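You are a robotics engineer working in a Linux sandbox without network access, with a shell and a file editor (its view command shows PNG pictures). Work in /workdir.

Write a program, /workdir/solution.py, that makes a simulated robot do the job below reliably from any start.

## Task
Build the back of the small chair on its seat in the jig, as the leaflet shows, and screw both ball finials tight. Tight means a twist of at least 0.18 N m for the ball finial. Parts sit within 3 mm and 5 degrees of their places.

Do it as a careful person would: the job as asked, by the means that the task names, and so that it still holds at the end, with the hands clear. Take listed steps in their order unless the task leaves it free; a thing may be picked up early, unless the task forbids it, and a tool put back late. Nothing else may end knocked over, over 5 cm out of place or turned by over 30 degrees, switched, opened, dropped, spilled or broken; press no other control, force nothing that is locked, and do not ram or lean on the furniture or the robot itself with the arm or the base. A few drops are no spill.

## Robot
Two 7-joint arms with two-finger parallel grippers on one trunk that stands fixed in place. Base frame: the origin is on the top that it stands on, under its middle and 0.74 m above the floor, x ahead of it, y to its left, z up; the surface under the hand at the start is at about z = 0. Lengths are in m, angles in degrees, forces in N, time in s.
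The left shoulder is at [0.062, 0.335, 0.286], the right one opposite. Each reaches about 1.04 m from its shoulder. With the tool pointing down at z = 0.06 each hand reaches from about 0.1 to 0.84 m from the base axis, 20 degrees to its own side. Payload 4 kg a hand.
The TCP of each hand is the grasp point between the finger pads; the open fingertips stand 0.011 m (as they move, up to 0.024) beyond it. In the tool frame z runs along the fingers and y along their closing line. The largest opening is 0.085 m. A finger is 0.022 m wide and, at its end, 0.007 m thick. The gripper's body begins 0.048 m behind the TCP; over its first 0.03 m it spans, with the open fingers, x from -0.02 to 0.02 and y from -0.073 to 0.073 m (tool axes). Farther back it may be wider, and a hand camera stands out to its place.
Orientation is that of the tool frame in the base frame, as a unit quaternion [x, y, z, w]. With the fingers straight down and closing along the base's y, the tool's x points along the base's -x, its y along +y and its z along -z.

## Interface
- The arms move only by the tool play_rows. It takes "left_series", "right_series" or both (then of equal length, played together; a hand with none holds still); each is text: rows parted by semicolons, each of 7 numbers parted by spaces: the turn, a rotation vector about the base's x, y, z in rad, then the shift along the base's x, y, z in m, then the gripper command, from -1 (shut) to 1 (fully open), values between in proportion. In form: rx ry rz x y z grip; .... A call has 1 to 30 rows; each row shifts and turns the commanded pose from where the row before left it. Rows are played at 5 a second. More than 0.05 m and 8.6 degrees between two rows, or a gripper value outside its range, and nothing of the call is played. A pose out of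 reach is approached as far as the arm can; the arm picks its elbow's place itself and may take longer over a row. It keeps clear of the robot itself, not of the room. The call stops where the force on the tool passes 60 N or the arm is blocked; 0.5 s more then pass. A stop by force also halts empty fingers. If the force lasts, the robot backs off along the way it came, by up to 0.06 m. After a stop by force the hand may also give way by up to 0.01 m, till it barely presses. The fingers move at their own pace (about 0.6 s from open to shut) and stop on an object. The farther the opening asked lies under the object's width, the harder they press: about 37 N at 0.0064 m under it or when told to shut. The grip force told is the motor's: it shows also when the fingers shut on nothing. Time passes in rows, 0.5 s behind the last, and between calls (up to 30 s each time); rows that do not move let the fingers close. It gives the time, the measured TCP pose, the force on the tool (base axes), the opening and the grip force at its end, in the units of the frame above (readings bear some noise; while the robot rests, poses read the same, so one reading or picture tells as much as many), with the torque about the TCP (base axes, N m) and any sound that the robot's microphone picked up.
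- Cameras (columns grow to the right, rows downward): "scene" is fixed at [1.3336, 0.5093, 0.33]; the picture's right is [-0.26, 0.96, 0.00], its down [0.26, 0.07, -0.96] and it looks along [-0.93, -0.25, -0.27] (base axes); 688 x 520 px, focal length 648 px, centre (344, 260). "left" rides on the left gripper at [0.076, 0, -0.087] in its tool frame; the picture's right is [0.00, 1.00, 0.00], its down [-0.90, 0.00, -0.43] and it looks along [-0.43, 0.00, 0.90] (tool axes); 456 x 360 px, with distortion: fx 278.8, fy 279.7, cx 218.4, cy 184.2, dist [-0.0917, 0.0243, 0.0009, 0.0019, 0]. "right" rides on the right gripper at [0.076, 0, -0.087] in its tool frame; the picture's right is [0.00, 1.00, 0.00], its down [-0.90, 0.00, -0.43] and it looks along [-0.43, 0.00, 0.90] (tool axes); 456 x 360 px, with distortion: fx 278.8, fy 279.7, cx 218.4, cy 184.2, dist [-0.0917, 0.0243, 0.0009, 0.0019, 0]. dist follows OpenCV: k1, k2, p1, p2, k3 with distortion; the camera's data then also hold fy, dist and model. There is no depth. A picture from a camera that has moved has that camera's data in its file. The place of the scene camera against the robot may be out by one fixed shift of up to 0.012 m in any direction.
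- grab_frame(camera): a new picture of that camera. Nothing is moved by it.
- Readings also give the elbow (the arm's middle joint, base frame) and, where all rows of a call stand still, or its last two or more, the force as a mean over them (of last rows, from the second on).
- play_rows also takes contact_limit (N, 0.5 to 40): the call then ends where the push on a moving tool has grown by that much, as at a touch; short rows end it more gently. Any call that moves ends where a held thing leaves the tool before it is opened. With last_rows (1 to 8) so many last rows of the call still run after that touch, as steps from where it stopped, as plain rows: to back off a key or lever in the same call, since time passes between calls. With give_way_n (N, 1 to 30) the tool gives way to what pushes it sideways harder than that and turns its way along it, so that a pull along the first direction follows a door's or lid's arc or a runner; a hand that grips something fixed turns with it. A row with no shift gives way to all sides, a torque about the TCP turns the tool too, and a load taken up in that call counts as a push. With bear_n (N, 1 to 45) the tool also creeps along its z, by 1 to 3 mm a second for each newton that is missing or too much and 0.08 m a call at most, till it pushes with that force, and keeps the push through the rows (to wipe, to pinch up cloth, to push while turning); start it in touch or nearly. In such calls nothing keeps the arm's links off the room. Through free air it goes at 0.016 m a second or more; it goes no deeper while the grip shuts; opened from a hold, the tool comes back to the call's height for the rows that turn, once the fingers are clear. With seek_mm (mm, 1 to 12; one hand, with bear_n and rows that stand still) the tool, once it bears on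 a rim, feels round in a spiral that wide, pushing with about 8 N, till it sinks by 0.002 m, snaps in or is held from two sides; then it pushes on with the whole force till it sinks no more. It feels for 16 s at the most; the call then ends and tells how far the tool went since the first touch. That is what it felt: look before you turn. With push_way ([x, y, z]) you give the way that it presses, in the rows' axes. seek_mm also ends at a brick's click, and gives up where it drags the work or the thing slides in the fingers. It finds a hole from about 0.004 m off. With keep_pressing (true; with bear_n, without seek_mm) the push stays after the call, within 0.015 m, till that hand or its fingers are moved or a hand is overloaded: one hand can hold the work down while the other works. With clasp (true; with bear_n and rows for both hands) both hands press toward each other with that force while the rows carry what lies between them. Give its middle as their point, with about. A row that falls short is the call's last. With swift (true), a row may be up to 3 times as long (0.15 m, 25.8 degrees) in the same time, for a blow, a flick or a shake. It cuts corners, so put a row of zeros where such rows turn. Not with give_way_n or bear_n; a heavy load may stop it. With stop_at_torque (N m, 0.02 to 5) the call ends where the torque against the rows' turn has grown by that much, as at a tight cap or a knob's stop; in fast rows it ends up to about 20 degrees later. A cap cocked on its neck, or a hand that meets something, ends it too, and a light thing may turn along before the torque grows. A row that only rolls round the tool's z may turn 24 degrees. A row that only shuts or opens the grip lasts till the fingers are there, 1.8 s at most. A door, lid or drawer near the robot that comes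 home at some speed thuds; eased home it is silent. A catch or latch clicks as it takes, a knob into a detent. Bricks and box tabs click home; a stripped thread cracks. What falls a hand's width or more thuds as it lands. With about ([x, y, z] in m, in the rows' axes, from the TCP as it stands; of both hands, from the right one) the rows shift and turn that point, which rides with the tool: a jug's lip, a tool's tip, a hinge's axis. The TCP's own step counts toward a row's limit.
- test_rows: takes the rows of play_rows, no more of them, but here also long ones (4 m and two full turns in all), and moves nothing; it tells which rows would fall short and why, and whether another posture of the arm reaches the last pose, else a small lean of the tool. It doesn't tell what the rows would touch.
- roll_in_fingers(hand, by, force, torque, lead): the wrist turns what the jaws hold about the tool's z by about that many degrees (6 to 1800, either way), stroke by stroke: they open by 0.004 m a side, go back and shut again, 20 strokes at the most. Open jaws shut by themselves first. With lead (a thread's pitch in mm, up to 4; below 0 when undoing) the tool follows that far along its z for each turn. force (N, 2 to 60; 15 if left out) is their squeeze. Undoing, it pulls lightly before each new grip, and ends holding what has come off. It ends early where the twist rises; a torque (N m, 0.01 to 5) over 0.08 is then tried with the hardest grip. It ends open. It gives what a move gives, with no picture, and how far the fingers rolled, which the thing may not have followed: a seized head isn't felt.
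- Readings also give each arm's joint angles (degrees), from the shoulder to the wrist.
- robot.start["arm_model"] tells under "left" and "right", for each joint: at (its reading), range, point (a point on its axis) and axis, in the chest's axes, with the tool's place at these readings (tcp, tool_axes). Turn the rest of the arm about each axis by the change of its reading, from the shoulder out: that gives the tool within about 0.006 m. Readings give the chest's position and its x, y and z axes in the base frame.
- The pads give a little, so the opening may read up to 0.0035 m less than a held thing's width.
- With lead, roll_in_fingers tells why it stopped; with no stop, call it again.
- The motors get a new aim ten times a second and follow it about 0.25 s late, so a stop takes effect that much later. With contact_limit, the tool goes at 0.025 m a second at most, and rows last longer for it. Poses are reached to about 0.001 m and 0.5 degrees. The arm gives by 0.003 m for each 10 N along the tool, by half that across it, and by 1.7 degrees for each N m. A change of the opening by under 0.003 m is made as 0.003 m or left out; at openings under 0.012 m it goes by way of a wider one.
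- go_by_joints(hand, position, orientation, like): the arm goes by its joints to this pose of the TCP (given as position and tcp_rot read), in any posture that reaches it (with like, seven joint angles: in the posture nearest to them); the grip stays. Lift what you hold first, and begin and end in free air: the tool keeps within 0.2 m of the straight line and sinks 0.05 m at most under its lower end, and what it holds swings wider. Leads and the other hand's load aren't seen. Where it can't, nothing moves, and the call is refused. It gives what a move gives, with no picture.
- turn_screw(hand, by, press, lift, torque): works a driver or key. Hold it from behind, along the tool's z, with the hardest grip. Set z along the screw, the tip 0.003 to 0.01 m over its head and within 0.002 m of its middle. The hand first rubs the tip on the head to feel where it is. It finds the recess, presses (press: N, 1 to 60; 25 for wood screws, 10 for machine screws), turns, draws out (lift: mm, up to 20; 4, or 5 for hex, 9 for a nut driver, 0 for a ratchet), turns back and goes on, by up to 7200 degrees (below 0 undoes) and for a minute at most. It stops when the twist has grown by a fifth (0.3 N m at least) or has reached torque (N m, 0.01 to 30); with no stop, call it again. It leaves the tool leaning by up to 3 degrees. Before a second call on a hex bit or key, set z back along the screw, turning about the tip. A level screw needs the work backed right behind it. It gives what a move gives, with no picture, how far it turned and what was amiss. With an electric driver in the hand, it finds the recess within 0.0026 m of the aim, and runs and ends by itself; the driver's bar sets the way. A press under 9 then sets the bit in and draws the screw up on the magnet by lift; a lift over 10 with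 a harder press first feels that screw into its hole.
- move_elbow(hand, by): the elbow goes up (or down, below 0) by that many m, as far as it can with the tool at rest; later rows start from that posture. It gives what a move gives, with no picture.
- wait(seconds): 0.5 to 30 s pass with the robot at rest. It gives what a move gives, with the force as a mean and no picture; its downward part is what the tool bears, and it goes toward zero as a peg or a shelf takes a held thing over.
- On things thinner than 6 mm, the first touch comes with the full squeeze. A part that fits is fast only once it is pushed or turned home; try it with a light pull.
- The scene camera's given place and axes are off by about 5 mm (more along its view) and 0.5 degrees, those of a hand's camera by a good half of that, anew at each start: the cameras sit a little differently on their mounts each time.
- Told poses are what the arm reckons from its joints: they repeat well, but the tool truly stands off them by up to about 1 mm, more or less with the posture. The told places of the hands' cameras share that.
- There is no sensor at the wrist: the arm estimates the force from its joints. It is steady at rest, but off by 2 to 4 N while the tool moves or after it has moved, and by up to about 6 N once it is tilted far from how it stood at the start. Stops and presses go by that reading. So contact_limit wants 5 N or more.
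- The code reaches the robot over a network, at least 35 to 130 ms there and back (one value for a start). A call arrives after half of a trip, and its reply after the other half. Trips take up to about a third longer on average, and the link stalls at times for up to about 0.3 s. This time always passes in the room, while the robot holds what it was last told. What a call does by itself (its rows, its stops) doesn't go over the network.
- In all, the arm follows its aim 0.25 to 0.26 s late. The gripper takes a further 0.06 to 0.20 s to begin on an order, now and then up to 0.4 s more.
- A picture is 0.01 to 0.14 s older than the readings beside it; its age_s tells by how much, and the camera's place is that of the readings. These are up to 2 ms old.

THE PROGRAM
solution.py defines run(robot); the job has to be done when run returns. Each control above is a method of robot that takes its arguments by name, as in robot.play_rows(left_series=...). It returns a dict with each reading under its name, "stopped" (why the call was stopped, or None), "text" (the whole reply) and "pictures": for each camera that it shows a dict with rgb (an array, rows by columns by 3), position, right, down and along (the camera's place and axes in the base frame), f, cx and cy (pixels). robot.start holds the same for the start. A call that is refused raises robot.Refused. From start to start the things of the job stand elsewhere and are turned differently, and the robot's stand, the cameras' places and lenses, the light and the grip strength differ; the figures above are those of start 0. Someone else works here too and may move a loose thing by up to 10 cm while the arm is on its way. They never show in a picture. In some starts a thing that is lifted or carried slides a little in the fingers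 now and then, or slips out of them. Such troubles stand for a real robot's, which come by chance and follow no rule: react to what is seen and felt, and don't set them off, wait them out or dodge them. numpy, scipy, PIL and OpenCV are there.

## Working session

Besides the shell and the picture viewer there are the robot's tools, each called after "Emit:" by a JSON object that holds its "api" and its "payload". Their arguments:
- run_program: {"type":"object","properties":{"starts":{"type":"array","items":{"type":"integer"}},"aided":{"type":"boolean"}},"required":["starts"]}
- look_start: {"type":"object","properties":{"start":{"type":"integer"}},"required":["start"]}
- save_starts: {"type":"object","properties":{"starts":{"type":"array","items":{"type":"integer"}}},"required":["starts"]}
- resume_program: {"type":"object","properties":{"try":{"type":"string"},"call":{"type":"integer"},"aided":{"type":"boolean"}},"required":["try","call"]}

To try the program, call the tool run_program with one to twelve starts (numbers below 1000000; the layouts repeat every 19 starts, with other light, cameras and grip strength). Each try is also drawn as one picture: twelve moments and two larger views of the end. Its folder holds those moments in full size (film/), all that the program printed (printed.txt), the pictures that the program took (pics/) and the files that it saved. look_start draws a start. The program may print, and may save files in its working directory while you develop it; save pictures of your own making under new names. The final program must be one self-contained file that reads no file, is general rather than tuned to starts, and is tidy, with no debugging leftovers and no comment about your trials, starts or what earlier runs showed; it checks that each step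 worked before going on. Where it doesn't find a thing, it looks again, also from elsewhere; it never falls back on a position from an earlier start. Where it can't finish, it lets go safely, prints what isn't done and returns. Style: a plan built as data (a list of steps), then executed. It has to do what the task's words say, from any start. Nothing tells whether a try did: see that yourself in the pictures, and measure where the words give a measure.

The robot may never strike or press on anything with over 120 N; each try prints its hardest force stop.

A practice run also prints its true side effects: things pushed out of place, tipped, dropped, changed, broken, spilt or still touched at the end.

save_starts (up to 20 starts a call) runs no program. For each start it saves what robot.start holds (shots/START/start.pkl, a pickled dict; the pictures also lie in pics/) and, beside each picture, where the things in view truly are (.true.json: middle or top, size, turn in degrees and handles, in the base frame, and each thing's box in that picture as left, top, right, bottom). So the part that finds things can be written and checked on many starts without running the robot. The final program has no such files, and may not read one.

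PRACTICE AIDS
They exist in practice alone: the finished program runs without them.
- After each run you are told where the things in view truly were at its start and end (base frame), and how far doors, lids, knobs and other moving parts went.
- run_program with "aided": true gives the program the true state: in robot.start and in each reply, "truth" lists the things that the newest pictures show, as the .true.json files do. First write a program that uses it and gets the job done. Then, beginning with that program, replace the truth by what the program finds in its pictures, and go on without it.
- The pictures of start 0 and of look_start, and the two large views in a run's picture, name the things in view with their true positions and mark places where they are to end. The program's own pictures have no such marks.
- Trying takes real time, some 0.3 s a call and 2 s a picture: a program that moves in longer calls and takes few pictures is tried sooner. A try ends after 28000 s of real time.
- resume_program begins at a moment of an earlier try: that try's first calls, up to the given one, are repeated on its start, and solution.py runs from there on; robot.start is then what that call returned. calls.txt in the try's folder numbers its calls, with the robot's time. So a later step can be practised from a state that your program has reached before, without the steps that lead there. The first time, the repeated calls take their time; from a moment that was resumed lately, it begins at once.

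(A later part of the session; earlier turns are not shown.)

```bash
cd /workdir; cat src/30_sight.py src/40_hand.py
```

```text
# ---------------------------------------------------------------------------------- sight

CAMERA = frame(Y, (-0.43, 0, 0.903), (0.076, 0, -0.0865))  # in the tool frame


class Mount:
    """A hand camera's faults: how far it sits from its told place, in its own axes, and its colour cast."""

    def __init__(self):
        self.error, self.cast = np.zeros(6), 0.0


def small_move(six):
    return shift(*six[:3]) @ turn(six[3:])


def covered(eye, points, things):
    """Which points are hidden from the eye by these things."""
    hidden = np.zeros(len(points), bool)
    for solid, pose in things:
        hidden |= solid.depth(carry(inverse(pose), eye), (points - eye) @ pose[:3, :3]) < 0.995
    return hidden


class View:
    """A picture, freed of its distortion, with the hands as they stood when it was taken."""

    def __init__(self, picture, mount, tool, hands):
        self.lens = np.array([[picture["f"], 0, picture["cx"]],
                              [0, picture.get("fy", picture["f"]), picture["cy"]], [0, 0, 1.0]])
        self.height, self.width = picture["rgb"].shape[:2]
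        source = cv2.initUndistortRectifyMap(self.lens, np.array(picture.get("dist", [0.0] * 5), float),
                                             None, self.lens, (self.width, self.height), cv2.CV_32FC1)
        self.rgb = cv2.remap(np.asarray(picture["rgb"], np.uint8), *source, cv2.INTER_CUBIC,
                             borderMode=cv2.BORDER_REPLICATE)
        red, green, blue = cv2.split(cv2.GaussianBlur(self.rgb.astype(np.float32), (0, 0), 0.7))
        self.warmth = (red - blue) / (red + blue + 20)
        self.light = np.log((red + green + blue) / 3 + 10)
        self.told = frame(picture["right"], picture["along"], carry(tool, CAMERA[:3, 3]))
        self.mount, self.hands = mount, hands

    @property
    def pose(self):
        return self.told @ small_move(self.mount.error)

    @property
    def wood(self):
        return self.warmth > self.mount.cast + 0.085

    @property
    def blue(self):
        return self.warmth < self.mount.cast - 0.08

    def project(self, points):
        """Pixels of points, and whether they lie in the picture."""
        seen = carry(inverse(self.pose), points) @ self.lens.T
        pixels = seen[..., :2] / np.maximum(seen[..., 2:], 0.01)
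        inside = (pixels > 3).all(-1) & (pixels < (self.width - 4, self.height - 4)).all(-1)
        return pixels, inside & (seen[..., 2] > 0.02)

    def mask(self, things, grow=0):
        """Where these things stand in the picture."""
        mask = np.zeros((self.height, self.width), np.uint8)
        for solid, pose in things:
            for piece in solid.pieces:
                corners = carry(pose, piece)
                if carry(inverse(self.pose), corners)[:, 2].min() > 0.01:
                    outline = cv2.convexHull(np.round(self.project(corners)[0]).astype(np.int32))
                    cv2.fillConvexPoly(mask, outline, 1)
        return cv2.dilate(mask, np.ones((2 * grow + 1,) * 2, np.uint8)) > 0

    def contour(self, solid, pose, others):
        """The visible points of a solid's outline and rims, with their outward ways in the picture."""
        eye = carry(inverse(pose), self.pose[:3, 3])
        facing = np.einsum("nij,nj->ni", solid.edges[:, 2:], eye - solid.edges[:, 0]) > 0
        edges = solid.edges[facing[:, 0] != facing[:, 1]]
        rays = edges[:, 0] - eye
        out = unit(np.cross(edges[:, 1], rays))
        out *= np.sign((out * (edges[:, 2] + edges[:, 3])).sum(1, keepdims=True))
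        free = solid.depth(eye, rays + 0.3 * MM * out) > 1 + 4 * MM / np.linalg.norm(rays, axis=1)
        rims = solid.rims[(solid.rims[:, 2] * unit(eye - solid.rims[:, 0])).sum(1) > 0.5]
        rims = rims[solid.depth(eye, rims[:, 0] - eye) > 0.99]
        points = np.vstack([edges[free, 0], rims[:, 0]])
        along = np.vstack([edges[free, 1], rims[:, 1]])
        out = np.vstack([out[free], np.cross(rims[:, 2], rims[:, 1])])
        pixels, inside = self.project(carry(pose, points))
        tangent = self.project(carry(pose, points + MM * along))[0] - pixels
        normals = unit(tangent) @ [[0, 1], [-1, 0]]
        outward = self.project(carry(pose, points + MM * out))[0] - pixels
        normals *= np.sign((normals * outward).sum(1, keepdims=True))
        keep = inside & ~covered(self.pose[:3, 3], carry(pose, points), [*others, *self.hands])
        return points[keep], pixels[keep], normals[keep]

    def edges_near(self, pixels, normals, reach):
        """For each pixel: how far along its normal the likeliest edge lies, and how sharp that is."""
        steps = np.arange(-reach - 1, reach + 1.01, 0.5)
        spots = (pixels[:, None] + steps[:, None] * normals[:, None]).astype(np.float32)
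        sideways = (normals @ [[0, 1], [-1, 0]])[:, None].astype(np.float32)
        slopes = []
        for image in (self.warmth, self.light):
            profile = sum(cv2.remap(image, spots + side * sideways, None, cv2.INTER_CUBIC,
                                    borderMode=cv2.BORDER_REPLICATE) for side in (-1, 0, 1)) / 3
            slopes.append(profile[:, 2:] - profile[:, :-2])
        sharp = np.maximum(-slopes[0], 0) + 0.3 * np.abs(slopes[1])
        before, here, after = sharp[:, :-2], sharp[:, 1:-1], sharp[:, 2:]
        steps = steps[2:-2]
        peaks = here * ((here >= before) & (here > after))
        best = np.argmax(peaks * np.exp(-(steps / reach) ** 2), axis=1)
        pick = np.arange(len(best)), best
        bend = np.minimum(before[pick] - 2 * here[pick] + after[pick], -1e-6)
        return steps[best] + np.clip(0.25 * (before[pick] - after[pick]) / bend, -0.5, 0.5), peaks[pick]


Fit = namedtuple("Fit", "pose quality count")


def fit(views, solid, start, slack, others=(), about=None, reaches=(6, 4, 3, 2, 2), aim=False):
    """Move a solid till its outline lies on the edges in all views.

    slack tells how far it may be off (three lengths in mm, three angles) in the frame about.
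    With aim, the turn of the views' camera on its mount is fitted along with it.
    """
    about = start @ shift(*solid.middle) if about is None else about
    local = inverse(about) @ start
    mount = views[0].mount
    sigma = np.r_[np.multiply(slack[:3], MM), np.radians(slack[3:]), [0.005 * aim] * 3] + 1e-7
    move, errors, sharpness = np.zeros(6), [], []
    for reach in reaches:
        matches = []
        for view in views:
            points, pixels, normals = view.contour(solid, about @ small_move(move) @ local, others)
            if len(points):
                offsets, sharp = view.edges_near(pixels, normals, reach)
                lines = np.column_stack([normals, -(normals * pixels).sum(1) - offsets]) @ view.lens
                matches.append((view, carry(local, points), lines, sharp))
        if not matches:
            return Fit(start, 0.0, 0)
        for _ in range(3):
            stiffness = np.diag(sigma ** -2)
            pull = stiffness @ np.r_[move, mount.error[3:] * aim]
            errors, sharpness = [], []
            for view, points, lines, sharp in matches:
                into_camera = inverse(view.pose) @ about
                moved = carry(small_move(move), points)
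                seen = carry(into_camera, moved)
                error = (lines * seen).sum(1) / seen[:, 2]
                by_camera = lines / seen[:, 2:]
                by_solid = by_camera @ into_camera[:3, :3]
                slope = np.hstack([by_solid, np.cross(moved - move[:3], by_solid), -np.cross(seen, by_camera)])
                weight = np.minimum(sharp / 0.06, 1) ** 2 / (1 + (error / (0.3 * reach)) ** 2) ** 2
                stiffness += slope.T @ (slope * weight[:, None])
                pull += slope.T @ (weight * error)
                errors.append(error)
                sharpness.append(sharp)
            step = np.linalg.solve(stiffness, pull)
            move -= step[:6]
            mount.error[3:] -= step[6:] * aim
    errors, sharpness = np.concatenate(errors), np.concatenate(sharpness)
    quality = np.mean(np.exp(-(errors / 1.2) ** 2) * np.clip(sharpness / 0.025, 0, 1))
    return Fit(about @ small_move(move) @ local, float(quality), len(errors))


def calibrate(views, jig, slack):
    """Learn how a camera sits: its place from its open fingers, its turn from the jig, which is fitted too."""
    last, light = views[-1], np.mean([view.light for view in views], axis=0)
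    tool = last.told @ inverse(CAMERA)
    for step in (1.5 * MM, 0.3 * MM, 0.1 * MM):
        offsets = step * np.array(box(*[range(-8, 9)] * 3))
        sides = carry(tool, [PAD_EDGES[0] + side * max(0.7 * step, 0.45 * MM) * PAD_EDGES[1] for side in (-1, 1)])
        dark, bright = (cv2.remap(light, last.project(side - offsets[:, None] @ last.pose[:3, :3].T)[0].astype(np.float32),
                                  None, cv2.INTER_LINEAR, borderMode=cv2.BORDER_REPLICATE) for side in sides)
        last.mount.error[:3] += offsets[np.argmax(np.tanh((bright - dark) / 0.3).mean(1))]
        found = fit(views, JIG, jig, slack, reaches=(9, 6, 4, 3, 2, 2), aim=True)
    return found
# ---------------------------------------------------------------------------------- hands

OPEN = 85
PITCH = 1.0  # of the studs' thread, in mm
TIGHT, FIRM = 0.18, 0.3  # the twist that a finial has to bear, and the one that is aimed at, in N m


class Hand:
    """An arm with its gripper and its camera. Openings are in mm."""

    def __init__(self, robot, readings, side):
        self.robot, self.readings, self.side = robot, readings, side
        model = robot.start["arm_model"][side]
        _, shoulder, _, elbow, _, wrist, _ = np.array(model["point"])
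        self.shoulder = shoulder + robot.start["chest position"]
        self.upper, self.fore, self.length = np.linalg.norm(
            np.diff([shoulder, elbow, wrist, model["tcp"]], axis=0), axis=1)
        self.stretch = self.upper + self.fore - 0.008
        self.senses = np.sign([model["axis"][0][2], np.dot(model["axis"][6], model["tool_axes"][2])])
        self.aim, self.opening = self.pose, OPEN
        self.mount = Mount()
        self.load = None

    def read(self, name):
        return np.array(self.readings[f"{self.side}_{name}"], float)

    @property
    def pose(self):
        return shift(*self.read("position")) @ turn(Rotation.from_quat(self.read("tcp_rot")).as_rotvec())

    @property
    def width(self):
        return float(self.read("width")) / MM

    @property
    def solid(self):
        return gripper(round(self.width))

    def wrist(self, poses):
        return poses[..., :3, 3] - self.length * poses[..., :3, 2] - self.shoulder

    def wrist_angles(self, poses):
        """With the elbow up: how far the forearm is rolled, the wrist bent and the tool twisted."""
        wrist = self.wrist(poses)
        span = np.linalg.norm(wrist, axis=-1, keepdims=True)
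        side = unit(np.cross(Z, wrist))
        ahead = np.minimum((self.upper ** 2 - self.fore ** 2 + span ** 2) / (2 * span), self.upper)
        elbow = ahead * unit(wrist) + np.sqrt(self.upper ** 2 - ahead ** 2) * np.cross(unit(wrist), side)
        forearm = unit(wrist - elbow)
        hinge = unit(np.cross(forearm, poses[..., :3, 2]))
        return np.degrees([np.arccos(np.clip((hinge * side).sum(-1), -1, 1)),
                           np.arccos(np.clip((forearm * poses[..., :3, 2]).sum(-1), -1, 1)),
                           np.arctan2(-(hinge * poses[..., :3, 0]).sum(-1), -(hinge * poses[..., :3, 1]).sum(-1))])

    def ease(self, poses, twist_limit=168):
        """How far inside its limits the arm is at these poses, in degrees or mm; below 0 out of reach."""
        wrist = self.wrist(poses)
        span, out = np.linalg.norm(wrist, axis=-1), np.linalg.norm(wrist[..., :2], axis=-1)
        roll, bend, twist = self.wrist_angles(poses)
        return np.min([(self.stretch - span) / MM, (span - 0.26) / MM, (out - 0.14) / MM,
                       130 - roll, 110 - bend, bend - 12, twist_limit - np.abs(twist)], axis=0)

    def lifted(self, pose, level):
        """The pose raised toward this height, as far as the arm reaches."""
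        heights = np.linspace(0, max(level - pose[2, 3], 0), 40)
        return raised(pose, heights[self.ease(raised([pose] * 40, heights), 180) >= 0].max(initial=0))

    def unwound(self, path):
        """Whether the last joint stays in its range on this way."""
        twists = np.degrees(np.unwrap(np.radians(self.wrist_angles(np.array([self.aim, *path]))[2])))
        twists += 360 * round((self.senses[1] * self.read("joint angles")[6] - twists[0]) / 360)
        return np.abs(twists).max() < max(174, abs(twists[0]) + 5) and abs(twists[-1]) < 180

    def series(self, poses):
        rows = [(*turn_between(start, end), *(end - start)[:3, 3], 2 * self.opening / OPEN - 1)
                for start, end in zip([self.aim, *poses], poses)]
        return {f"{self.side}_series": "; ".join(" ".join(f"{v:.6f}" for v in row) for row in rows)}

    def reaches(self, path):
        sparse = path[::-math.ceil(len(path) / 30)][::-1]
        return f"{self.side} hand would fall short" not in self.robot.test_rows(**self.series(sparse))

    def call(self, control, **arguments):
        reply = getattr(self.robot, control)(**arguments)
        self.readings.update(reply)
        return reply

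    def agree(self):
        """Bring the reckoned aim as near to the measured pose as the arm follows it."""
        pose = self.pose
        aim = turn(np.clip(turn_between(pose, self.aim), -0.007, 0.007)) @ pose
        aim[:3, 3] = np.clip(self.aim[:3, 3], pose[:3, 3] - 0.8 * MM, pose[:3, 3] + 0.8 * MM)
        self.aim = aim

    def play(self, poses, **options):
        """Go through these poses, one a row. Tells why the robot stopped, if it did."""
        stopped = None
        for first in range(0, len(poses), 30):
            stopped = self.call("play_rows", **self.series(poses[first:first + 30]), **options)["stopped"]
            self.aim = poses[first:first + 30][-1]
            if stopped:
                break
        self.agree()
        if self.load and self.width < 3:
            name = self.load.kind.name
            self.load.lose()
            raise Setback(f"the {name} slipped out of the fingers")
        return stopped

    def follow(self, path):
        stopped = self.play(path)
        distance, angle = apart(self.pose, path[-1])
        if stopped or distance > 5 * MM or angle > 3:
            raise Setback(f"the {self.side} hand did not arrive: {stopped or 'out of reach'}")

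    def move(self, goal, step=0.04):
        self.follow(between(self.aim, goal, step))

    def feel(self, goal, force, step=0.005):
        """Go gently toward the goal. Tells whether something was met on the way."""
        return bool(self.play(between(self.aim, goal, step), contact_limit=force))

    def settle(self, goal, point):
        """Work off what is left of the miss at a point of the tool; the arm takes whole mm."""
        for attempt in range(4):
            spin = turn_between(self.pose, goal)
            spin *= (np.abs(spin) > 0.006) * (attempt == 0)
            miss = carry(goal, point) - carry(self.pose, point)
            step = np.round(miss / (1.15 * MM)) * MM * (not spin.any())
            if not (spin.any() or step.any()):
                break
            aim = turn(spin) @ self.aim
            aim[:3, 3] = self.aim[:3, 3] + step
            self.play(between(self.aim, aim))

    def jaws(self, opening):
        if opening != self.opening:
            self.opening = opening
            self.call("play_rows", **self.series([self.aim]))

    def seek(self, force):
        """Bear down on what is met, and feel round for the hole."""
        self.play([self.aim] * 2, bear_n=force, seek_mm=4, push_way=[0, 0, -1])

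    def twist(self):
        """The mean torque that the tool feels about its z."""
        return np.mean([self.call("wait", seconds=0.5)[f"{self.side}_ft_torque"] for _ in range(4)], axis=0) @ self.aim[:3, 2]

    def screw(self, opening):
        """Roll what stands between the fingers tight. Tells the twist that it then bears."""
        for _ in range(6):
            reply = self.call("roll_in_fingers", hand=self.side, by=1800, force=15, lead=PITCH, torque=FIRM)
            self.aim = self.pose
            if reply["stopped"]:
                break
        self.jaws(0)
        self.play(between(self.aim, self.aim @ turn(Z, 40), angle=1.5), stop_at_torque=FIRM)
        twisted = self.twist()
        self.jaws(opening)
        return abs(twisted - self.twist())

    def passes(self, room, poses, margin, sag=0.0):
        """Whether the hand, and its load even if that has slid down by sag, stay clear of the room."""
        return all(room.clear(self.solid, pose, margin) and (not self.load or not sag or all(
            room.clear(self.load.kind.solid, raised(pose @ self.load.local, -drop), margin)
            for drop in (0, sag))) for pose in poses)

    def sweep(self, start, end, windings):
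        """Poses on the way from one to the other, in an arc round the shoulder."""
        def swing(degrees):
            return shift(*self.shoulder) @ turn(Z, degrees) @ shift(*-self.shoulder)

        arc = azimuth(end[:3, 3] - self.shoulder) - azimuth(start[:3, 3] - self.shoulder)
        poses = between(start, swing(-arc) @ end, 0.02, 4.0, windings, 1 + int(abs(arc) / 2))
        return [swing(arc * (i + 1) / len(poses)) @ pose for i, pose in enumerate(poses)]

    def ways(self, goal, room):
        """Free ways to the goal, the lowest first: straight up, across and straight down."""
        start = self.aim
        for level in np.arange(min(start[2, 3], goal[2, 3]), 0.6, 0.03):
            up, down = self.lifted(start, level), self.lifted(goal, level)
            for windings in (0, 1, -1):
                across = self.sweep(up, down, windings)
                if not self.unwound(across):
                    continue
                across = [self.lifted(pose, level) for pose in across]
                if self.passes(room, [up, down, *across], 12 * MM, 25 * MM):
                    stops = [up, *across[1:-1:2], down]
                    path = [pose for leg in zip(stops, stops[1:]) for pose in between(*leg, 0.048, 8.4)]
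                    yield [*between(start, up), up, *path, down, *between(down, goal)]

    def go(self, goal, room):
        """Take the first free way that the arm can follow. Tells whether there was one."""
        way = next(filter(self.reaches, itertools.islice(self.ways(goal, room), 3)), None)
        if way:
            self.follow(way)
        return bool(way)

    def home(self, bearing):
        return shift(*self.shoulder[:2], 0.44) @ turn(Z, bearing) @ shift(0.38) @ turn(X, 180)

    def unwind(self, room):
        """Go up high, and there by the joints to the posture with the elbow up."""
        bearing = azimuth(self.wrist(self.aim))
        home = self.home(bearing)
        if not self.go(home, room):
            self.play(between(self.aim, self.lifted(self.aim, 0.44)))
        self.call("go_by_joints", hand=self.side, position=home[:3, 3].tolist(),
                  orientation=Rotation.from_matrix(home[:3, :3]).as_quat().tolist(),
                  like=[float(self.senses[0] * bearing), 10, 0, 70, 0, 100, 0])
        self.aim = home
        self.agree()

    def travel(self, goal, room):
        wound_up = abs(self.read("joint angles")[2]) > 45 and not self.load
        if wound_up or not self.go(goal, room):
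            self.unwind(room)
            if not self.go(goal, room):
                raise Setback(f"the {self.side} hand finds no free way")

    def viewpoint(self, points, distance, room, things, earlier):
        """A pose from which the camera sees these points well, and not as the earlier views did."""
        middle, best = points.mean(0), (-np.inf, None)
        sight = unit((-0.26, 0, 0.97))
        for bearing, tilt in itertools.product(range(0, 360, 30), (20, 0, -20, -45, -65)):
            pose = turn(Z, bearing) @ turn(Y, 180 - tilt)
            pose[:3, 3] = middle - pose[:3, :3] @ (CAMERA[:3, 3] + distance * sight)
            if self.ease(pose) < 3 or not self.passes(room, [pose], 25 * MM):
                continue
            eye = pose @ CAMERA
            seen = carry(inverse(eye), points)
            across, down = (seen[:, :2] / seen[:, 2:]).T
            shown = (abs(across) < 0.72) & (down > -0.6) & ((down < 0.14) | (abs(across) < 0.25))
            shown &= ~covered(eye[:3, 3], points, things)
            fresh = min([np.linalg.norm(unit(middle - eye[:3, 3]) - unit(middle - view.pose[:3, 3]))
                         for view in earlier] + [0.9])
            score = 2 * shown.mean() + fresh - apart(self.aim, pose)[1] / 900 - abs(tilt) / 400
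            best = max(best, (score, pose), key=lambda option: option[0])
        if best[1] is None:
            raise Setback("there is no place to look from")
        return best[1]
```

```bash
cd /workdir; cat src/50_find.py src/60_grasp.py src/80_plan.py
```

```text
# -------------------------------------------------------------------------------- finding

def lattice(middle, half, heights, cell):
    steps = np.arange(-half, half, cell)
    return np.stack(np.meshgrid(middle[0] + steps, middle[1] + steps, heights, indexing="ij"), -1)


def votes(views, rate, points, known=()):
    """How the views rate the pixels of these points, summed. What is known, or a hand, has no vote."""
    total = np.zeros(points.shape[:-1], np.float32)
    for view in views:
        pixels, inside = view.project(points)
        columns, rows = np.round(pixels[inside]).astype(int).T
        total[inside] += (rate(view) * ~view.mask([*known, *view.hands], 3))[rows, columns]
    return total


def find_table(views):
    """The space over the table, which is the hull of the largest blue patch."""
    views[0].mount.cast = np.percentile([view.warmth for view in views], 10) + 0.185
    points = lattice(np.mean([view.pose[:3, 3] for view in views], axis=0), 1.0, [0.0], 0.01)[:, :, 0]
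    blue = votes(views, lambda view: 1.5 * view.blue - 0.5, points) > 0
    labels, _ = ndimage.label(ndimage.binary_closing(blue, iterations=2))
    patch = points[labels == 1 + np.argmax(np.bincount(labels.ravel(), minlength=2)[1:])] / MM
    if len(patch) < 100:
        raise Setback("the table is not in view")
    return Solid([np.vstack([patch - 50 * Z, patch + 300 * Z])], spacing=1000)


def find_footprint(views, solid, height, shows, table, known):
    """The poses at which the footprint of a solid stands out best from the blue of the table."""
    cell = 5 * MM
    points = lattice(table.middle, max(table.high - table.middle), [height], cell)[:, :, 0]
    seen = np.clip(votes(views, lambda view: 1.0 * shows(view) - view.blue, points, known), -1, 1)
    seen *= table.within(points.reshape(-1, 3), 0).reshape(seen.shape)
    half = (solid.high - solid.low)[:2] / 2
    around = lattice((0, 0), cell * round(np.hypot(*half) / cell + 6), [0.0], cell)[:, :, 0]
    best = (-np.inf, None)
    for yaw in range(0, 180, 2):
        beyond = (np.abs(carry(turn(Z, -yaw), around)[..., :2]) - half).max(-1)
        core, rim = (beyond < 0) & (beyond > -0.04), (beyond > 0) & (beyond < 0.02)
        match = cv2.filter2D(seen, -1, core / core.sum() - rim / rim.sum(), borderType=cv2.BORDER_CONSTANT)
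        x, y, _ = points[np.unravel_index(np.argmax(match), match.shape)]
        best = max(best, (match.max(), shift(x, y) @ turn(Z, yaw)), key=lambda option: option[0])
    return [best[1] @ quarter for quarter in half_turns(4)]


def find_lumps(views, points, table, jig, known):
    """Clouds of the points at which the views agree on unknown wood, the largest first."""
    def rate(view):
        darker = cv2.morphologyEx(view.light, cv2.MORPH_BLACKHAT, np.ones((41, 41), np.uint8)) > 0.25
        on_jig = np.where(ndimage.binary_dilation(darker, iterations=3), 1.0, -0.6)
        return np.where(view.wood, np.where(view.mask([(JIG, jig)], 3), on_jig, 1.0), -1.5)

    filled = votes(views, rate, points, known) > 1.2
    filled[filled] = (table.within(points[filled], -5 * MM)
                      & ~JIG.within(carry(inverse(jig), points[filled]), 4 * MM))
    labels, count = ndimage.label(ndimage.binary_dilation(filled))
    lumps = [points[filled & (labels == label)] for label in range(1, count + 1)]
    return sorted((lump for lump in lumps if len(lump) > 8), key=len, reverse=True)[:8]


def likenesses(kind, pose):
    """The poses that take up much the same room: rolled about the long axis, or end for end."""
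    middle = shift(*kind.solid.middle)
    rolls = [0] if kind.round else range(0, 360, 90) if kind.axis[0] else range(0, 360 // len(kind.alike), 45)
    return [pose @ middle @ turn(X, flip) @ turn(kind.axis, roll) @ inverse(middle)
            for flip in ((0,) if kind.axis[0] else (0, 180)) for roll in rolls]


def poses_in(kind, lump):
    """The poses in which a part of this kind might make up a lump."""
    middle = lump.mean(0)
    along = np.linalg.svd(lump - middle, full_matrices=False)[2][0]
    low, high = np.percentile((lump - middle) @ along, (0.5, 99.5))
    spare = kind.size.max() - (high - low)
    if not -0.05 < spare < 0.6 * kind.size.max():
        return []
    if kind is FINIAL:
        lines = [(middle, direction) for direction in (Z, *map(heading, range(0, 180, 30)))]
    else:
        slides = (0, -spare / 2, spare / 2) if abs(spare) > 0.015 else (0,)
        lines = [(middle + along * ((low + high) / 2 + slide), along) for slide in slides]
    poses = []
    for centre, direction in lines:
        level = np.cross(Z + 0.01 * X, direction)
        pose = frame(direction, np.cross(direction, level), centre) if kind.axis[0] else frame(level, direction, centre)
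        poses += likenesses(kind, pose @ shift(*-kind.solid.middle))
    return poses


def merit(found):
    return found.count * (found.quality - 0.45)


def best_fit(views, solid, guesses, slack, others, about=None, reaches=(9, 6, 4, 3, 2, 2)):
    return max((fit(views, solid, guess, slack, others, about, reaches) for guess in guesses),
               key=merit, default=Fit(None, 0.0, 0))


# --------------------------------------------------------------------------------- grasps

HOVER = 0.045  # how far over its grasp a hand stops for a last look

# Where on the pads a part is taken (tool x and z, in mm), and the cost of that.
PAD_SPOTS = [(0, 12, 0), (0, 17, 0.4), (-4, 16, 0.5), (4, 16, 0.5), (0, 20, 1), (-7, 20, 1.5), (7, 20, 1.5),
             (0, 21.5, 2), (-9, 22, 2.5), (9, 22, 2.5)]

Grasp = namedtuple("Grasp", "pose width cost")  # the tool's pose in the part's frame
Hold = namedtuple("Hold", "cost grasp pose opening lead")  # a grasp as it is used on a part at this pose


@lru_cache(maxsize=None)
def grasps(kind):
    found = []
    for grip, side, tilt in itertools.product(kind.grips, (1, -1), range(0, 360, 15)):
        along = carry(turn(grip.across, tilt), X if grip.across[2] else Z)
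        pose = frame(np.cross(side * grip.across, along), along, np.multiply(grip.point, MM))
        found += [Grasp(pose @ place(-x, 0, -z), round(grip.width), grip.cost + cost) for x, z, cost in PAD_SPOTS]
    return found


@lru_cache(maxsize=None)
def closes(kind, index):
    """Whether the pads alone touch the part in this grasp."""
    grasp = grasps(kind)[index]
    return Room([(kind.solid, shift())]).clear(gripper(grasp.width + 3), grasp.pose, 0)


class Stand:
    """The ways in which a hand, coming straight down, can hold a part at this pose.

    lead tells how far the part has to be lifted from there to be free.
    """

    def __init__(self, hand, kind, pose, things, lead=0.0):
        self.kind, self.lead = kind, lead
        self.room = Room([*things, (kind.solid, pose)])
        self.poses = pose @ np.array(kind.alike)
        self.tools = self.poses[:, None] @ np.array([grasp.pose for grasp in grasps(kind)])
        tilt = np.degrees(np.arccos(np.clip(-self.tools[..., 2, 2], -1, 1)))
        lean = np.degrees(np.arcsin(np.clip(np.abs(self.tools[..., 2, 1]), 0, 1)))
        fair = (tilt < 62) & (lean < 25)
        ease = np.minimum(*(hand.ease(raised(self.tools[fair], height)) for height in (0, lead + HOVER)))
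        self.costs = np.full(tilt.shape, np.inf)
        self.costs[fair] = np.where(ease > 0, np.clip(1 - ease / 25, 0, 1), np.inf)
        self.costs += (tilt / 30) ** 2 + (lean / 8) ** 2 + [grasp.cost / 2 for grasp in grasps(kind)]
        self.holds = {}

    def free(self, tool, width, opening, margin):
        shut = tool @ place(0, 0, fingertip(width) - fingertip(opening))
        return all(self.room.clear(gripper(opening), pose, margin) for pose in
                   [shut] + [raised(tool, height) for height in (0.012, 0.025, 0.05, 0.08, 0.12, 0.16, 0.2)])

    def hold(self, index):
        """The best use of a grasp here, or None."""
        if index not in self.holds:
            grasp, best = grasps(self.kind)[index], None
            for which in np.argsort(self.costs[:, index]):
                cost, tool = self.costs[which, index], self.tools[which, index]
                if cost >= (best.cost if best else np.inf) or not closes(self.kind, index):
                    break
                wide, narrow = min(grasp.width + 22, OPEN), grasp.width + 9
                if not self.free(tool, grasp.width, narrow, 1.4 * MM):
                    continue
                roomy = self.free(tool, grasp.width, wide, 1.4 * MM)
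                cost += 2 - roomy - (roomy and self.room.clear(gripper(wide), raised(tool, 6 * MM), 6 * MM))
                if not best or cost < best.cost:
                    best = Hold(cost, grasp, self.poses[which], wide if roomy else narrow, self.lead)
            self.holds[index] = best
        return self.holds[index]

    def ranked(self):
        """The holds that can be had here, the likeliest first."""
        bounds = self.costs.min(0)
        return filter(None, map(self.hold, np.argsort(bounds)[:np.isfinite(bounds).sum()]))


Route = namedtuple("Route", "cost take give")
NO_ROUTE = Route(np.inf, None, None)


def route(start, goal, limit=np.inf):
    """The best grasp that serves at both stands, if it costs less than limit."""
    bounds, best = start.costs.min(0) + goal.costs.min(0), NO_ROUTE
    for index in np.argsort(bounds):
        if bounds[index] >= min(best.cost, limit):
            break
        take = start.hold(index)
        give = take and goal.hold(index)
        if give and take.cost + give.cost < min(best.cost, limit):
            best = Route(take.cost + give.cost, take, give)
    return best


def laid_flat(kind, pose):
    """The turn in which a part lies on the long side that is lowest now."""
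    sides = [sign * axis for axis in np.eye(3) for sign in (1, -1) if not axis @ kind.axis]
    up = max(sides, key=lambda side: pose[2, :3] @ side)
    return inverse(frame(kind.axis, up, (0, 0, 0)))


def meetings(giver, taker, first, second, spots):
    """Poses of a part at which both hands hold it in these grasps from above, the easiest first."""
    slant = inverse(frame(X + Y, -(first.pose[:3, 2] + second.pose[:3, 2]), (0, 0, 0)))
    poses = np.array([shift(*spot) @ yaw @ slant for spot in spots for yaw in half_turns(24)])
    ease = np.min([hand.ease(poses @ grasp.pose @ shift(z=-back)) for back in (0, 0.07)
                   for hand, grasp in ((giver, first), (taker, second))], axis=0)
    return poses[np.argsort(-ease)[:np.count_nonzero(ease > 5)]]


# ------------------------------------------------------------------------------- the plan

Step = namedtuple("Step", "title action arguments")

# A part's spot is that of its foot in the jig's frame; then comes how far it slides home. All in mm.
PLAN = [
    Step("find the jig and the parts", Cell.survey, ()),
    Step("first post", Cell.build, (POST, (125, 95, 19), 18)),
    Step("second post", Cell.build, (POST, (-125, 95, 19), 18)),
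    Step("lower rail", Cell.build, (RAIL, (0, 95, 71), 181)),
    Step("first spindle", Cell.build, (SPINDLE, (88, 95, 79), 12)),
    Step("second spindle", Cell.build, (SPINDLE, (-88, 95, 79), 12)),
    Step("third spindle", Cell.build, (SPINDLE, (52, 95, 79), 12)),
    Step("fourth spindle", Cell.build, (SPINDLE, (-52, 95, 79), 12)),
    Step("splat", Cell.build, (SPLAT, (0, 95, 79), 12)),
    Step("crest rail", Cell.build, (CREST, (0, 95, 212), 40)),
    Step("first finial", Cell.screw_on, (FINIAL, (125, 95, 242), 4, 6)),
    Step("second finial", Cell.screw_on, (FINIAL, (-125, 95, 242), 4, 6)),
]
ATTEMPTS = 6


def carry_out(cell, step):
    for _ in range(ATTEMPTS):
        try:
            cell.let_go()
            step.action(cell, *step.arguments)
            print(f"done: {step.title}")
            return True
        except (Setback, cell.robot.Refused) as setback:
            print(f"{step.title}: {setback}")
    return False


def run(robot):
    cell = Cell(robot)
    left_over = list(itertools.dropwhile(lambda step: carry_out(cell, step), PLAN))
    if left_over:
        print("not done:", ", ".join(step.title for step in left_over))
    try:
        cell.let_go()
        cell.travel(cell.right, cell.wayside)
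    except (Setback, robot.Refused) as setback:
        print(f"clearing the hands: {setback}")
```

```bash
cd /workdir; cat src/70_cell.py
```

```text
# ------------------------------------------------------------------------------- the work

# Where a part may be laid down for a new grasp, in mm in the jig's frame.
ON_SEAT = (0, -40, SEAT_TOP)
LAY_BYS = [(290, 0, 0), (290, 100, 0), (380, 0, 0), (0, 260, 0), ON_SEAT]


class Part:
    """A part, at rest or in a hand. local is its pose in the tool frame while it is held."""

    def __init__(self, kind, pose, lead=0.0):
        self.kind, self.hand, self.built = kind, None, False
        self.leave(pose, lead, sure=lead > 0)

    @property
    def pose(self):
        return self.hand.pose @ self.local if self.hand else self.rest

    def join(self, hand, local):
        self.hand, self.local, hand.load = hand, local, self

    def leave(self, pose, lead=0.0, sure=False):
        """It rests here now, so deep in a hole or over a post; if that isn't sure, it is looked at."""
        if self.kind.round and abs(pose[2, 2]) < 0.95:
            pose = frame(np.cross(Z, pose[:3, 2]), pose[:3, 2], pose[:3, 3])
        if self.hand:
            self.hand.load = None
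        self.hand, self.rest, self.lead, self.sure, self.lost_at = None, pose, lead, sure, None

    def lose(self):
        spot = carry(self.pose, self.kind.solid.middle)
        self.leave(self.rest, self.lead)
        self.lost_at = spot

    def off(self, goal):
        """How far it is from a goal: sideways and upward (at its worst ends), and in angle."""
        ends = self.kind.solid.middle + np.outer((-0.5, 0.5), self.kind.size * self.kind.axis)
        goal = min(goal @ np.array(self.kind.alike), key=lambda pose: apart(pose, self.pose)[1])
        miss = carry(self.pose, ends) - carry(goal, ends)
        angle = math.degrees(math.acos(min(self.pose[2, 2], 1))) if self.kind.round else apart(goal, self.pose)[1]
        return np.linalg.norm(miss.mean(0)[:2]), miss[np.argmax(np.abs(miss[:, 2])), 2], angle

    def sits(self, goal, proud=0.0):
        sideways, upward, angle = self.off(goal)
        return sideways < 2.8 * MM and -2.5 * MM < upward < 2.2 * MM + proud and angle < (8 if proud else 4.5)


class Cell:
    """The robot and what it knows of its table."""

    def __init__(self, robot):
        self.robot, readings = robot, dict(robot.start)
        self.hands = self.left, self.right = [Hand(robot, readings, side) for side in ("left", "right")]
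        self.body = [(TABLE, shift()), (MAST, shift()), *((COLUMN, shift(*hand.shoulder[:2])) for hand in self.hands)]
        self.fixtures, self.parts, self.unknown = [], [], [(UNKNOWN, shift())]
        self.table = self.jig = self.rack = self.lookout = self.taken = None
        self.wayside = shift(*self.right.shoulder[:2] + (0.34, -0.12), 0.4) @ turn(Z, -20) @ turn(X, 180)

    def things(self, *without):
        return [*self.body, *self.fixtures, *((part.kind.solid, part.pose) for part in self.parts
                                              if part not in without and part.lost_at is None)]

    def room(self, hand):
        other = self.right if hand is self.left else self.left
        return Room([*self.things(hand.load), *self.unknown, (other.solid, other.pose)])

    def travel(self, hand, goal):
        distance, angle = apart(hand.pose, goal)
        if distance > 2 * MM or angle > 1:
            hand.travel(goal, self.room(hand))

    # ------------------------------------------------------------------------ looking

    def look(self, hand):
        picture = hand.call("grab_frame", camera=hand.side)["pictures"][hand.side]
        return View(picture, hand.mount, hand.pose, [(each.solid, each.pose) for each in self.hands])

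    def look_round(self, hand, points, distance, count, *without):
        views = []
        for _ in range(count):
            self.travel(hand, hand.viewpoint(points, distance, self.room(hand), self.things(*without), views))
            views.append(self.look(hand))
        return views

    def scan(self):
        """Pictures of all that the left arm reaches: from an outer arc, then straight down from an inner."""
        self.travel(self.right, self.wayside)
        foot = self.left.shoulder * (1, 1, 0)
        eyes = [frame(heading(bearing - 90), 0.18 * heading(bearing) - Z, foot + 0.76 * heading(bearing) + 0.46 * Z)
                for bearing in (-12, 6, 24)]
        eyes += [frame(heading(bearing), -Z, foot + 0.48 * heading(bearing) + 0.54 * Z)
                 for bearing in range(38, -89, -21)]
        views = []
        for eye in eyes:
            self.travel(self.left, eye @ inverse(CAMERA))
            views.append(self.look(self.left))
        return views

    def survey(self):
        """Find the jig, the rack, the leaflet and the parts, and learn how the cameras sit."""
        self.fixtures, self.parts, self.unknown = [], [], [(UNKNOWN, shift())]
        views = self.scan()
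        self.table = find_table(views)
        guesses = find_footprint(views, JIG, 0.02, lambda view: view.wood, self.table, [])
        jig = best_fit(views, JIG, guesses, (10, 10, 0, 0, 0, 3), []).pose
        views += self.look_round(self.left, carry(jig, JIG.corners) + 0.03 * Z, 0.42, 4)
        jig = calibrate(views, jig, (5, 5, 0, 0, 0, 1))
        if jig.quality < 0.55:
            raise Setback("the jig with the seat is not to be seen")
        self.jig = jig.pose
        self.fixtures.append((JIG, self.jig))
        self.find_rack(views)
        guesses = find_footprint(views, LEAFLET, 0.0, lambda view: ~view.blue, self.table, self.things())
        guesses = [guess @ shift(x) for guess in guesses[::2] for x in np.linspace(-0.05, 0.05, 5)]
        self.fixtures.append((LEAFLET, best_fit(views, LEAFLET, guesses, (20, 20, 0, 0, 0, 5), self.things()).pose))
        points = lattice(self.table.middle, max(self.table.high - self.table.middle), (0.008, 0.016), 4 * MM)
        for kind in (RAIL, CREST, FINIAL, FINIAL):
            found = self.search(views, points, kind, [])
            self.parts.append(Part(kind, found[0].pose if found else self.jig))
            if not found:
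                self.parts[-1].lose()
        self.unknown = []
        self.post_lookout()

    def find_rack(self, views):
        def stocked(rack):
            return sum(merit(fit(views, kind.solid, rack @ pose, (1, 1, 0, 0, 0, 0), reaches=(3,)))
                       for kind, pose in RACK_HOLES)

        guesses = find_footprint(views, RACK, 0.024, lambda view: ~view.wood & ~view.blue, self.table, self.fixtures)
        found = max((fit(views, RACK, guess, (10, 10, 0, 0, 0, 3)) for guess in guesses),
                    key=lambda each: stocked(each.pose))
        self.parts = [Part(kind, found.pose @ pose, RACK.high[2] - pose[2, 3]) for kind, pose in RACK_HOLES]
        found = fit(views, RACK, found.pose, (2, 2, 0, 0, 0, 1), self.things())
        if found.quality < 0.55:
            raise Setback("the rack is not to be seen")
        self.rack = found.pose
        self.fixtures.append((RACK, self.rack))
        for part, (_, pose) in zip(self.parts, RACK_HOLES):
            part.rest = self.rack @ pose

    def post_lookout(self):
        """Find the right hand a place from which it sees the chair's back, and learn how its camera sits."""
        room, back = Room(self.things()), carry(self.jig, (0, 0.095, 0.17))
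        for aside in sorted(range(-60, 61, 10), key=abs):
            sight = unit(self.jig[:3, :3] @ heading(90 + aside) - 0.36 * Z)
            self.lookout = frame(np.cross(Z, sight), sight, back - 0.4 * sight) @ turn(X, -8) @ inverse(CAMERA)
            if self.right.ease(self.lookout) > 18 and self.right.passes(room, [self.lookout], 0.03):
                break
        else:
            raise Setback("the right hand has no place to watch from")
        self.stand_back()
        views = self.look_round(self.right, carry(self.jig, JIG.corners) + 0.03 * Z, 0.36, 2)
        self.travel(self.right, self.lookout)
        views.append(self.look(self.right))
        if calibrate(views, self.jig, [0] * 6).quality < 0.5:
            raise Setback("the right camera does not see the jig")

    def search(self, views, points, kind, guesses):
        """Fits of a part of this kind to the guesses and to unknown wood, the best first."""
        known = [thing for thing in self.things() if thing[0] not in (TABLE, JIG, RACK)]
        lumps = find_lumps(views, points, self.table, self.jig, known)
        found = [best_fit(views, kind.solid, poses, [10] * 6, self.things())
                 for poses in [[guess] for guess in guesses] + [poses_in(kind, lump) for lump in lumps]]
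        return sorted((each for each in found if each.quality > 0.55 and merit(each) > 15), key=merit, reverse=True)

    def confirm(self, part):
        """Look closely at where a part is thought to be. Tells whether it is there."""
        kind, solid = part.kind, part.kind.solid
        points = carry(part.pose, solid.skin[::len(solid.skin) // 40])
        views = self.look_round(self.left, points, 0.17 + 0.4 * kind.size.max(), 3, part)
        found = best_fit(views, solid, likenesses(kind, part.pose), [6] * 3 + [10] * 3, self.things(part))
        if found.quality < 0.62 or found.count < 0.6 * kind.size.max() / solid.spacing:
            part.lose()
            return False
        part.leave(found.pose, sure=True)
        return True

    def locate(self, part, goal):
        """Find a part: where it was, then round the spot where it was lost, then all over the table."""
        self.travel(self.right, self.wayside)
        if part.lost_at is None and self.confirm(part):
            return
        spot, guesses = part.lost_at * (1, 1, 0) + 0.03 * Z, [part.rest, goal]
        around = spot + 0.13 * np.array([heading(bearing) for bearing in range(0, 360, 30)])
        for look, points in (
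                (lambda: self.look_round(self.left, around, 0.4, 4),
                 lattice(spot, 0.3, np.arange(0.004, 0.15, 0.004), 4 * MM)),
                (self.scan, lattice(self.table.middle, max(self.table.high - self.table.middle),
                                    np.arange(0.005, 0.06, 0.005), 5 * MM))):
            for found in self.search(look(), points, part.kind, guesses)[:2]:
                part.leave(found.pose)
                if self.confirm(part):
                    return
        part.lost_at = spot
        raise Setback(f"the {part.kind.name} is nowhere to be seen")

    def watch(self, part):
        """See with both cameras how a part sits in the fingers; it may have slid down."""
        tool = part.hand.pose
        down = tool[:3, :3] @ (-tool[2, :3] * (1, 0, 1))
        guesses = [shift(*down * slide * MM) @ part.pose for slide in (0, -5, 5, 10, 15, 20)]
        found = best_fit([self.look(hand) for hand in self.hands], part.kind.solid, guesses, (4, 0, 4, 0, 3, 0),
                         self.things(part), tool @ place(0, 0, 12), (6, 4, 3, 2, 2))
        if found.quality > 0.5:
            part.local = inverse(tool) @ found.pose

    def inspect(self, part, goal, proud=0.0):
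        """Tells whether a part sits at its goal; the close look has the last word."""
        self.travel(self.right, self.lookout)
        guesses = [raised(goal, height * MM) for height in (0, 5, 10)]
        found = best_fit([self.look(self.right), self.look(self.left)], part.kind.solid, guesses,
                         (0.5, 0.5, 4, 0.5, 0.5, 0.5), self.things(part), reaches=(4, 3, 2, 2))
        if found.quality > 0.55:
            part.leave(found.pose)
            if part.sits(goal, proud):
                return True
        self.locate(part, goal)
        return part.sits(goal, proud)

    # ----------------------------------------------------------------------- handling

    def withdraw(self, hand):
        """Go straight up till the fingers are free to open, and open them."""
        room = self.room(hand)
        for height in np.arange(0.04, 0.3, 0.02):
            high = hand.lifted(hand.aim, hand.aim[2, 3] + height)
            if room.clear(gripper(OPEN), high, 15 * MM):
                break
        hand.move(high, 0.015)
        hand.jaws(OPEN)

    def shut_on(self, hand, part, hold):
        """Close the fingers on a part. They centre and align it, but for what lies in the pads' plane."""
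        miss = inverse(hand.pose) @ hold.pose @ hold.grasp.pose
        hand.jaws(0)
        if not -5 < hand.width - hold.grasp.width < 4:
            hand.jaws(hold.opening)
            raise Setback(f"the fingers did not close on the {part.kind.name} as they should")
        return shift(miss[0, 3], 0, miss[2, 3]) @ turn(Y * miss[0, 2]) @ inverse(hold.grasp.pose)

    def reach_for(self, hand, part, hold):
        """Bring the open fingers round a part, after a last look that it is still there."""
        hand.jaws(hold.opening)
        self.travel(hand, raised(hold.pose @ hold.grasp.pose, HOVER))
        part.sure = False
        found = fit([self.look(hand)], part.kind.solid, hold.pose, (1, 1, 0.3, 0.3, 0.3, 0.3), self.things(part))
        if found.count > 15 and (found.quality < 0.4 or apart(found.pose, hold.pose)[0] > 3.5 * MM):
            raise Setback(f"the {part.kind.name} is no longer where it was")
        tool = hold.pose @ hold.grasp.pose
        hand.settle(raised(tool, HOVER), 12 * MM * Z)
        hand.feel(raised(hand.aim, tool[2, 3] - hand.pose[2, 3]), 8)
        if hand.pose[2, 3] - tool[2, 3] > 3 * MM:
            raise Setback(f"the fingers met something over the {part.kind.name}")

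    def pick(self, hand, part, hold):
        self.reach_for(hand, part, hold)
        part.join(hand, self.shut_on(hand, part, hold))
        self.taken = hold
        hand.move(raised(hand.aim, hold.lead + 0.02), 0.008)

    def put(self, hand, part, hold, watched=False):
        """Set a held part down, or push it home, and let it go."""
        def tool_at(height):
            return raised(hold.pose, height) @ inverse(part.local)

        self.travel(hand, hand.lifted(tool_at(hold.lead), tool_at(hold.lead + 0.035)[2, 3]))
        if watched:
            self.travel(self.right, self.lookout)
        for attempt in range(4):
            self.watch(part)
            if attempt % 2 == 0:
                hand.feel(tool_at(hold.lead + 5 * MM), 8, 0.01)
                hand.settle(tool_at(hold.lead + 5 * MM), part.local[:3, 3])
            else:
                hand.seek(12)
            hand.feel(raised(hand.aim, hold.pose[2, 3] - part.pose[2, 3] - 8 * MM), 10 if hold.lead else 6, 0.004)
            self.watch(part)
            if not hold.lead or part.off(hold.pose)[1] < 2 * MM:
                break
        else:
            raise Setback(f"the {part.kind.name} does not go in")
        part.leave(hold.pose, hold.lead)
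        hand.jaws(hold.opening)
        self.withdraw(hand)

    def free_holes(self, part):
        """The stands that the rack has free for a part."""
        things, kind = self.things(part), part.kind
        room = Room([thing for thing in things if thing[0] is not RACK])
        return [Stand(self.left, kind, self.rack @ pose, things, RACK.high[2] - pose[2, 3])
                for other, pose in RACK_HOLES if other is kind and room.clear(kind.solid, self.rack @ pose, 2 * MM)]

    def lay_bys(self, hand, part, lying, spot):
        """The stands in which a part, turned like this, lies clear at a spot on the table or the seat."""
        solid, things = part.kind.solid, self.things(part)
        room = Room(things)
        lying = lying @ shift(*-solid.middle)
        lying = raised(lying, -carry(lying, solid.corners)[:, 2].min())
        poses = [self.jig @ place(*spot) @ yaw @ lying for yaw in half_turns(12)]
        return [Stand(hand, part.kind, pose, things) for pose in poses
                if room.clear(solid, raised(pose, 0.011), 0.01) and (
                    np.abs(carry(inverse(self.jig) @ pose, solid.corners)[:, 1]).max() < 0.13 if spot is ON_SEAT
                    else self.table.within(carry(pose, solid.corners), -0.04).all())]

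    def detour(self, part, start, end):
        """The way to a stand from which a part can be taken anew: a hole in the rack, or a lay-by."""
        holes, lying = self.free_holes(part), laid_flat(part.kind, part.pose)
        way, least = NO_ROUTE, np.inf
        for stops in itertools.chain([holes], (self.lay_bys(self.left, part, lying, spot) for spot in LAY_BYS)):
            for stop in stops:
                first = route(start, stop, least)
                onward = min(route(stop, stand, least - first.cost).cost + extra for stand, extra in
                             [(end, 0)] + [(hole, 10) for hole in holes if hole is not stop])
                if first.cost + onward < least:
                    way, least = first, first.cost + onward
            if least < 14:
                break
        return way

    def roll_over(self, part, start):
        """Turn a fallen rail by a quarter toward upright: the right hand takes it over and sets it down."""
        kind, (giver, taker) = part.kind, self.hands
        lying = turn(X, 90) if part.pose[2, 2] < -0.7 else shift()
        rests = self.lay_bys(taker, part, lying, ON_SEAT)
        gives = sorted((hold for rest in rests for hold in itertools.islice(rest.ranked(), 40)), key=lambda hold: hold.cost)
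        room, spots = Room(self.things(part)), [carry(self.jig, (0, -0.1, z)) for z in (0.17, 0.25)]
        for take, give in itertools.product(itertools.islice(start.ranked(), 12), gives):
            first, second = take.grasp, give.grasp
            if abs(first.pose[:3, 2] @ second.pose[:3, 2]) > 0.3 or not all(
                    Room([(gripper(first.width + 30), first.pose @ shift(z=-away))]).clear(
                        gripper(OPEN), second.pose @ shift(z=-back), 8 * MM)
                    for away, back in ((0, 0), (0, 0.03), (0, 0.06), (0.03, 0), (0.06, 0))):
                continue
            for pose in meetings(giver, taker, first, second, spots):
                if room.clear(kind.solid, pose, 0.04) and all(
                        room.clear(gripper(OPEN), pose @ grasp.pose, 0.02) for grasp in (first, second)):
                    return self.hand_over(part, take, pose, give)
        raise Setback(f"there is no way to turn the {kind.name} over")

    def hand_over(self, part, take, meeting, give):
        giver, taker = self.hands
        self.pick(giver, part, take)
        self.travel(giver, meeting @ take.grasp.pose)
        self.travel(taker, meeting @ give.grasp.pose @ shift(z=-0.07))
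        self.watch(part)
        taker.move(part.pose @ give.grasp.pose @ shift(z=-0.045))
        if taker.feel(part.pose @ give.grasp.pose, 8):
            raise Setback(f"the right hand met the {part.kind.name} too early")
        local = self.shut_on(taker, part, give._replace(pose=part.pose, opening=OPEN))
        giver.load = None
        part.join(taker, local)
        self.taken = give
        giver.jaws(min(take.grasp.width + 30, OPEN))
        giver.move(giver.aim @ shift(z=-0.07), 0.015)
        giver.jaws(OPEN)
        self.stand_back()
        self.put(taker, part, give)

    def stand_back(self):
        self.travel(self.left, self.left.home(azimuth(carry(self.jig, (0.35, 0.1, 0)) - self.left.shoulder)))

    def bring(self, part, goal, lead):
        """Take a part to its goal, or, where no grasp serves at both ends, a step nearer."""
        kind, things = part.kind, self.things(part)
        start = Stand(self.left, kind, part.pose, [*things, (self.right.solid, self.right.pose)], part.lead)
        end = Stand(self.left, kind, goal, [*things, (self.right.solid, self.lookout)], lead)
        way = route(start, end)
        direct = way.cost < np.inf
        if not direct:
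            self.travel(self.right, self.wayside)
            if kind.axis[0] and part.pose[2, 2] < 0.7:
                self.roll_over(part, start)
                return False
            way = self.detour(part, start, end)
        if not way.take:
            part.sure = False
            raise Setback(f"there is no way to grasp the {kind.name}")
        self.pick(self.left, part, way.take)
        self.put(self.left, part, way.give, watched=direct)
        return direct

    def set_in(self, part, goal, lead, thread=0.0):
        """Get a part to sit at its goal, or by its thread's length over it."""
        for _ in range(5):
            if not part.sure:
                self.locate(part, goal)
                if part.sits(goal, thread):
                    return
                part.lead = max(lead + thread - part.off(goal)[1], 0) if part.off(goal)[0] < 0.02 else part.lead
            if self.bring(part, raised(goal, thread), lead) and self.inspect(part, goal, thread):
                return
        raise Setback(f"the {part.kind.name} does not come to sit in its place")

    # -------------------------------------------------------------------------- steps

    def next_part(self, kind):
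        return next(part for part in self.parts if part.kind is kind and not part.built)

    def build(self, kind, spot, lead):
        part, goal = self.next_part(kind), self.jig @ place(*spot)
        self.set_in(part, goal, lead * MM)
        part.leave(goal, sure=True)
        part.built = True

    def screw_on(self, kind, spot, lead, thread):
        part, goal, hand = self.next_part(kind), self.jig @ place(*spot), self.left
        self.set_in(part, goal, lead * MM, thread * MM)
        upright = raised(goal, np.clip(part.off(goal)[1], 0, thread * MM))
        hold = next(Stand(hand, kind, upright, self.things(part)).ranked(), None)
        if not hold:
            raise Setback(f"the {kind.name} is out of reach")
        self.reach_for(hand, part, hold)
        twist = hand.screw(hold.opening)
        self.withdraw(hand)
        if not self.inspect(part, goal) or twist < TIGHT:
            raise Setback(f"the {kind.name} is not tight")
        print(f"twist {twist:.2f} N m")
        part.leave(goal, sure=True)
        part.built = True

    def let_go(self):
        """Empty the hands safely: what they hold goes back to where it came from, or down till it touches."""
        for hand in self.hands:
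            part = hand.load
            try:
                if part:
                    self.put(hand, part, self.taken)
            except (Setback, self.robot.Refused):
                if hand.load:
                    part.lose()
                    hand.feel(raised(hand.aim, -0.3), 8)
                    hand.jaws(round(hand.width) + 10)
            if hand.opening < OPEN:
                self.withdraw(hand)
```

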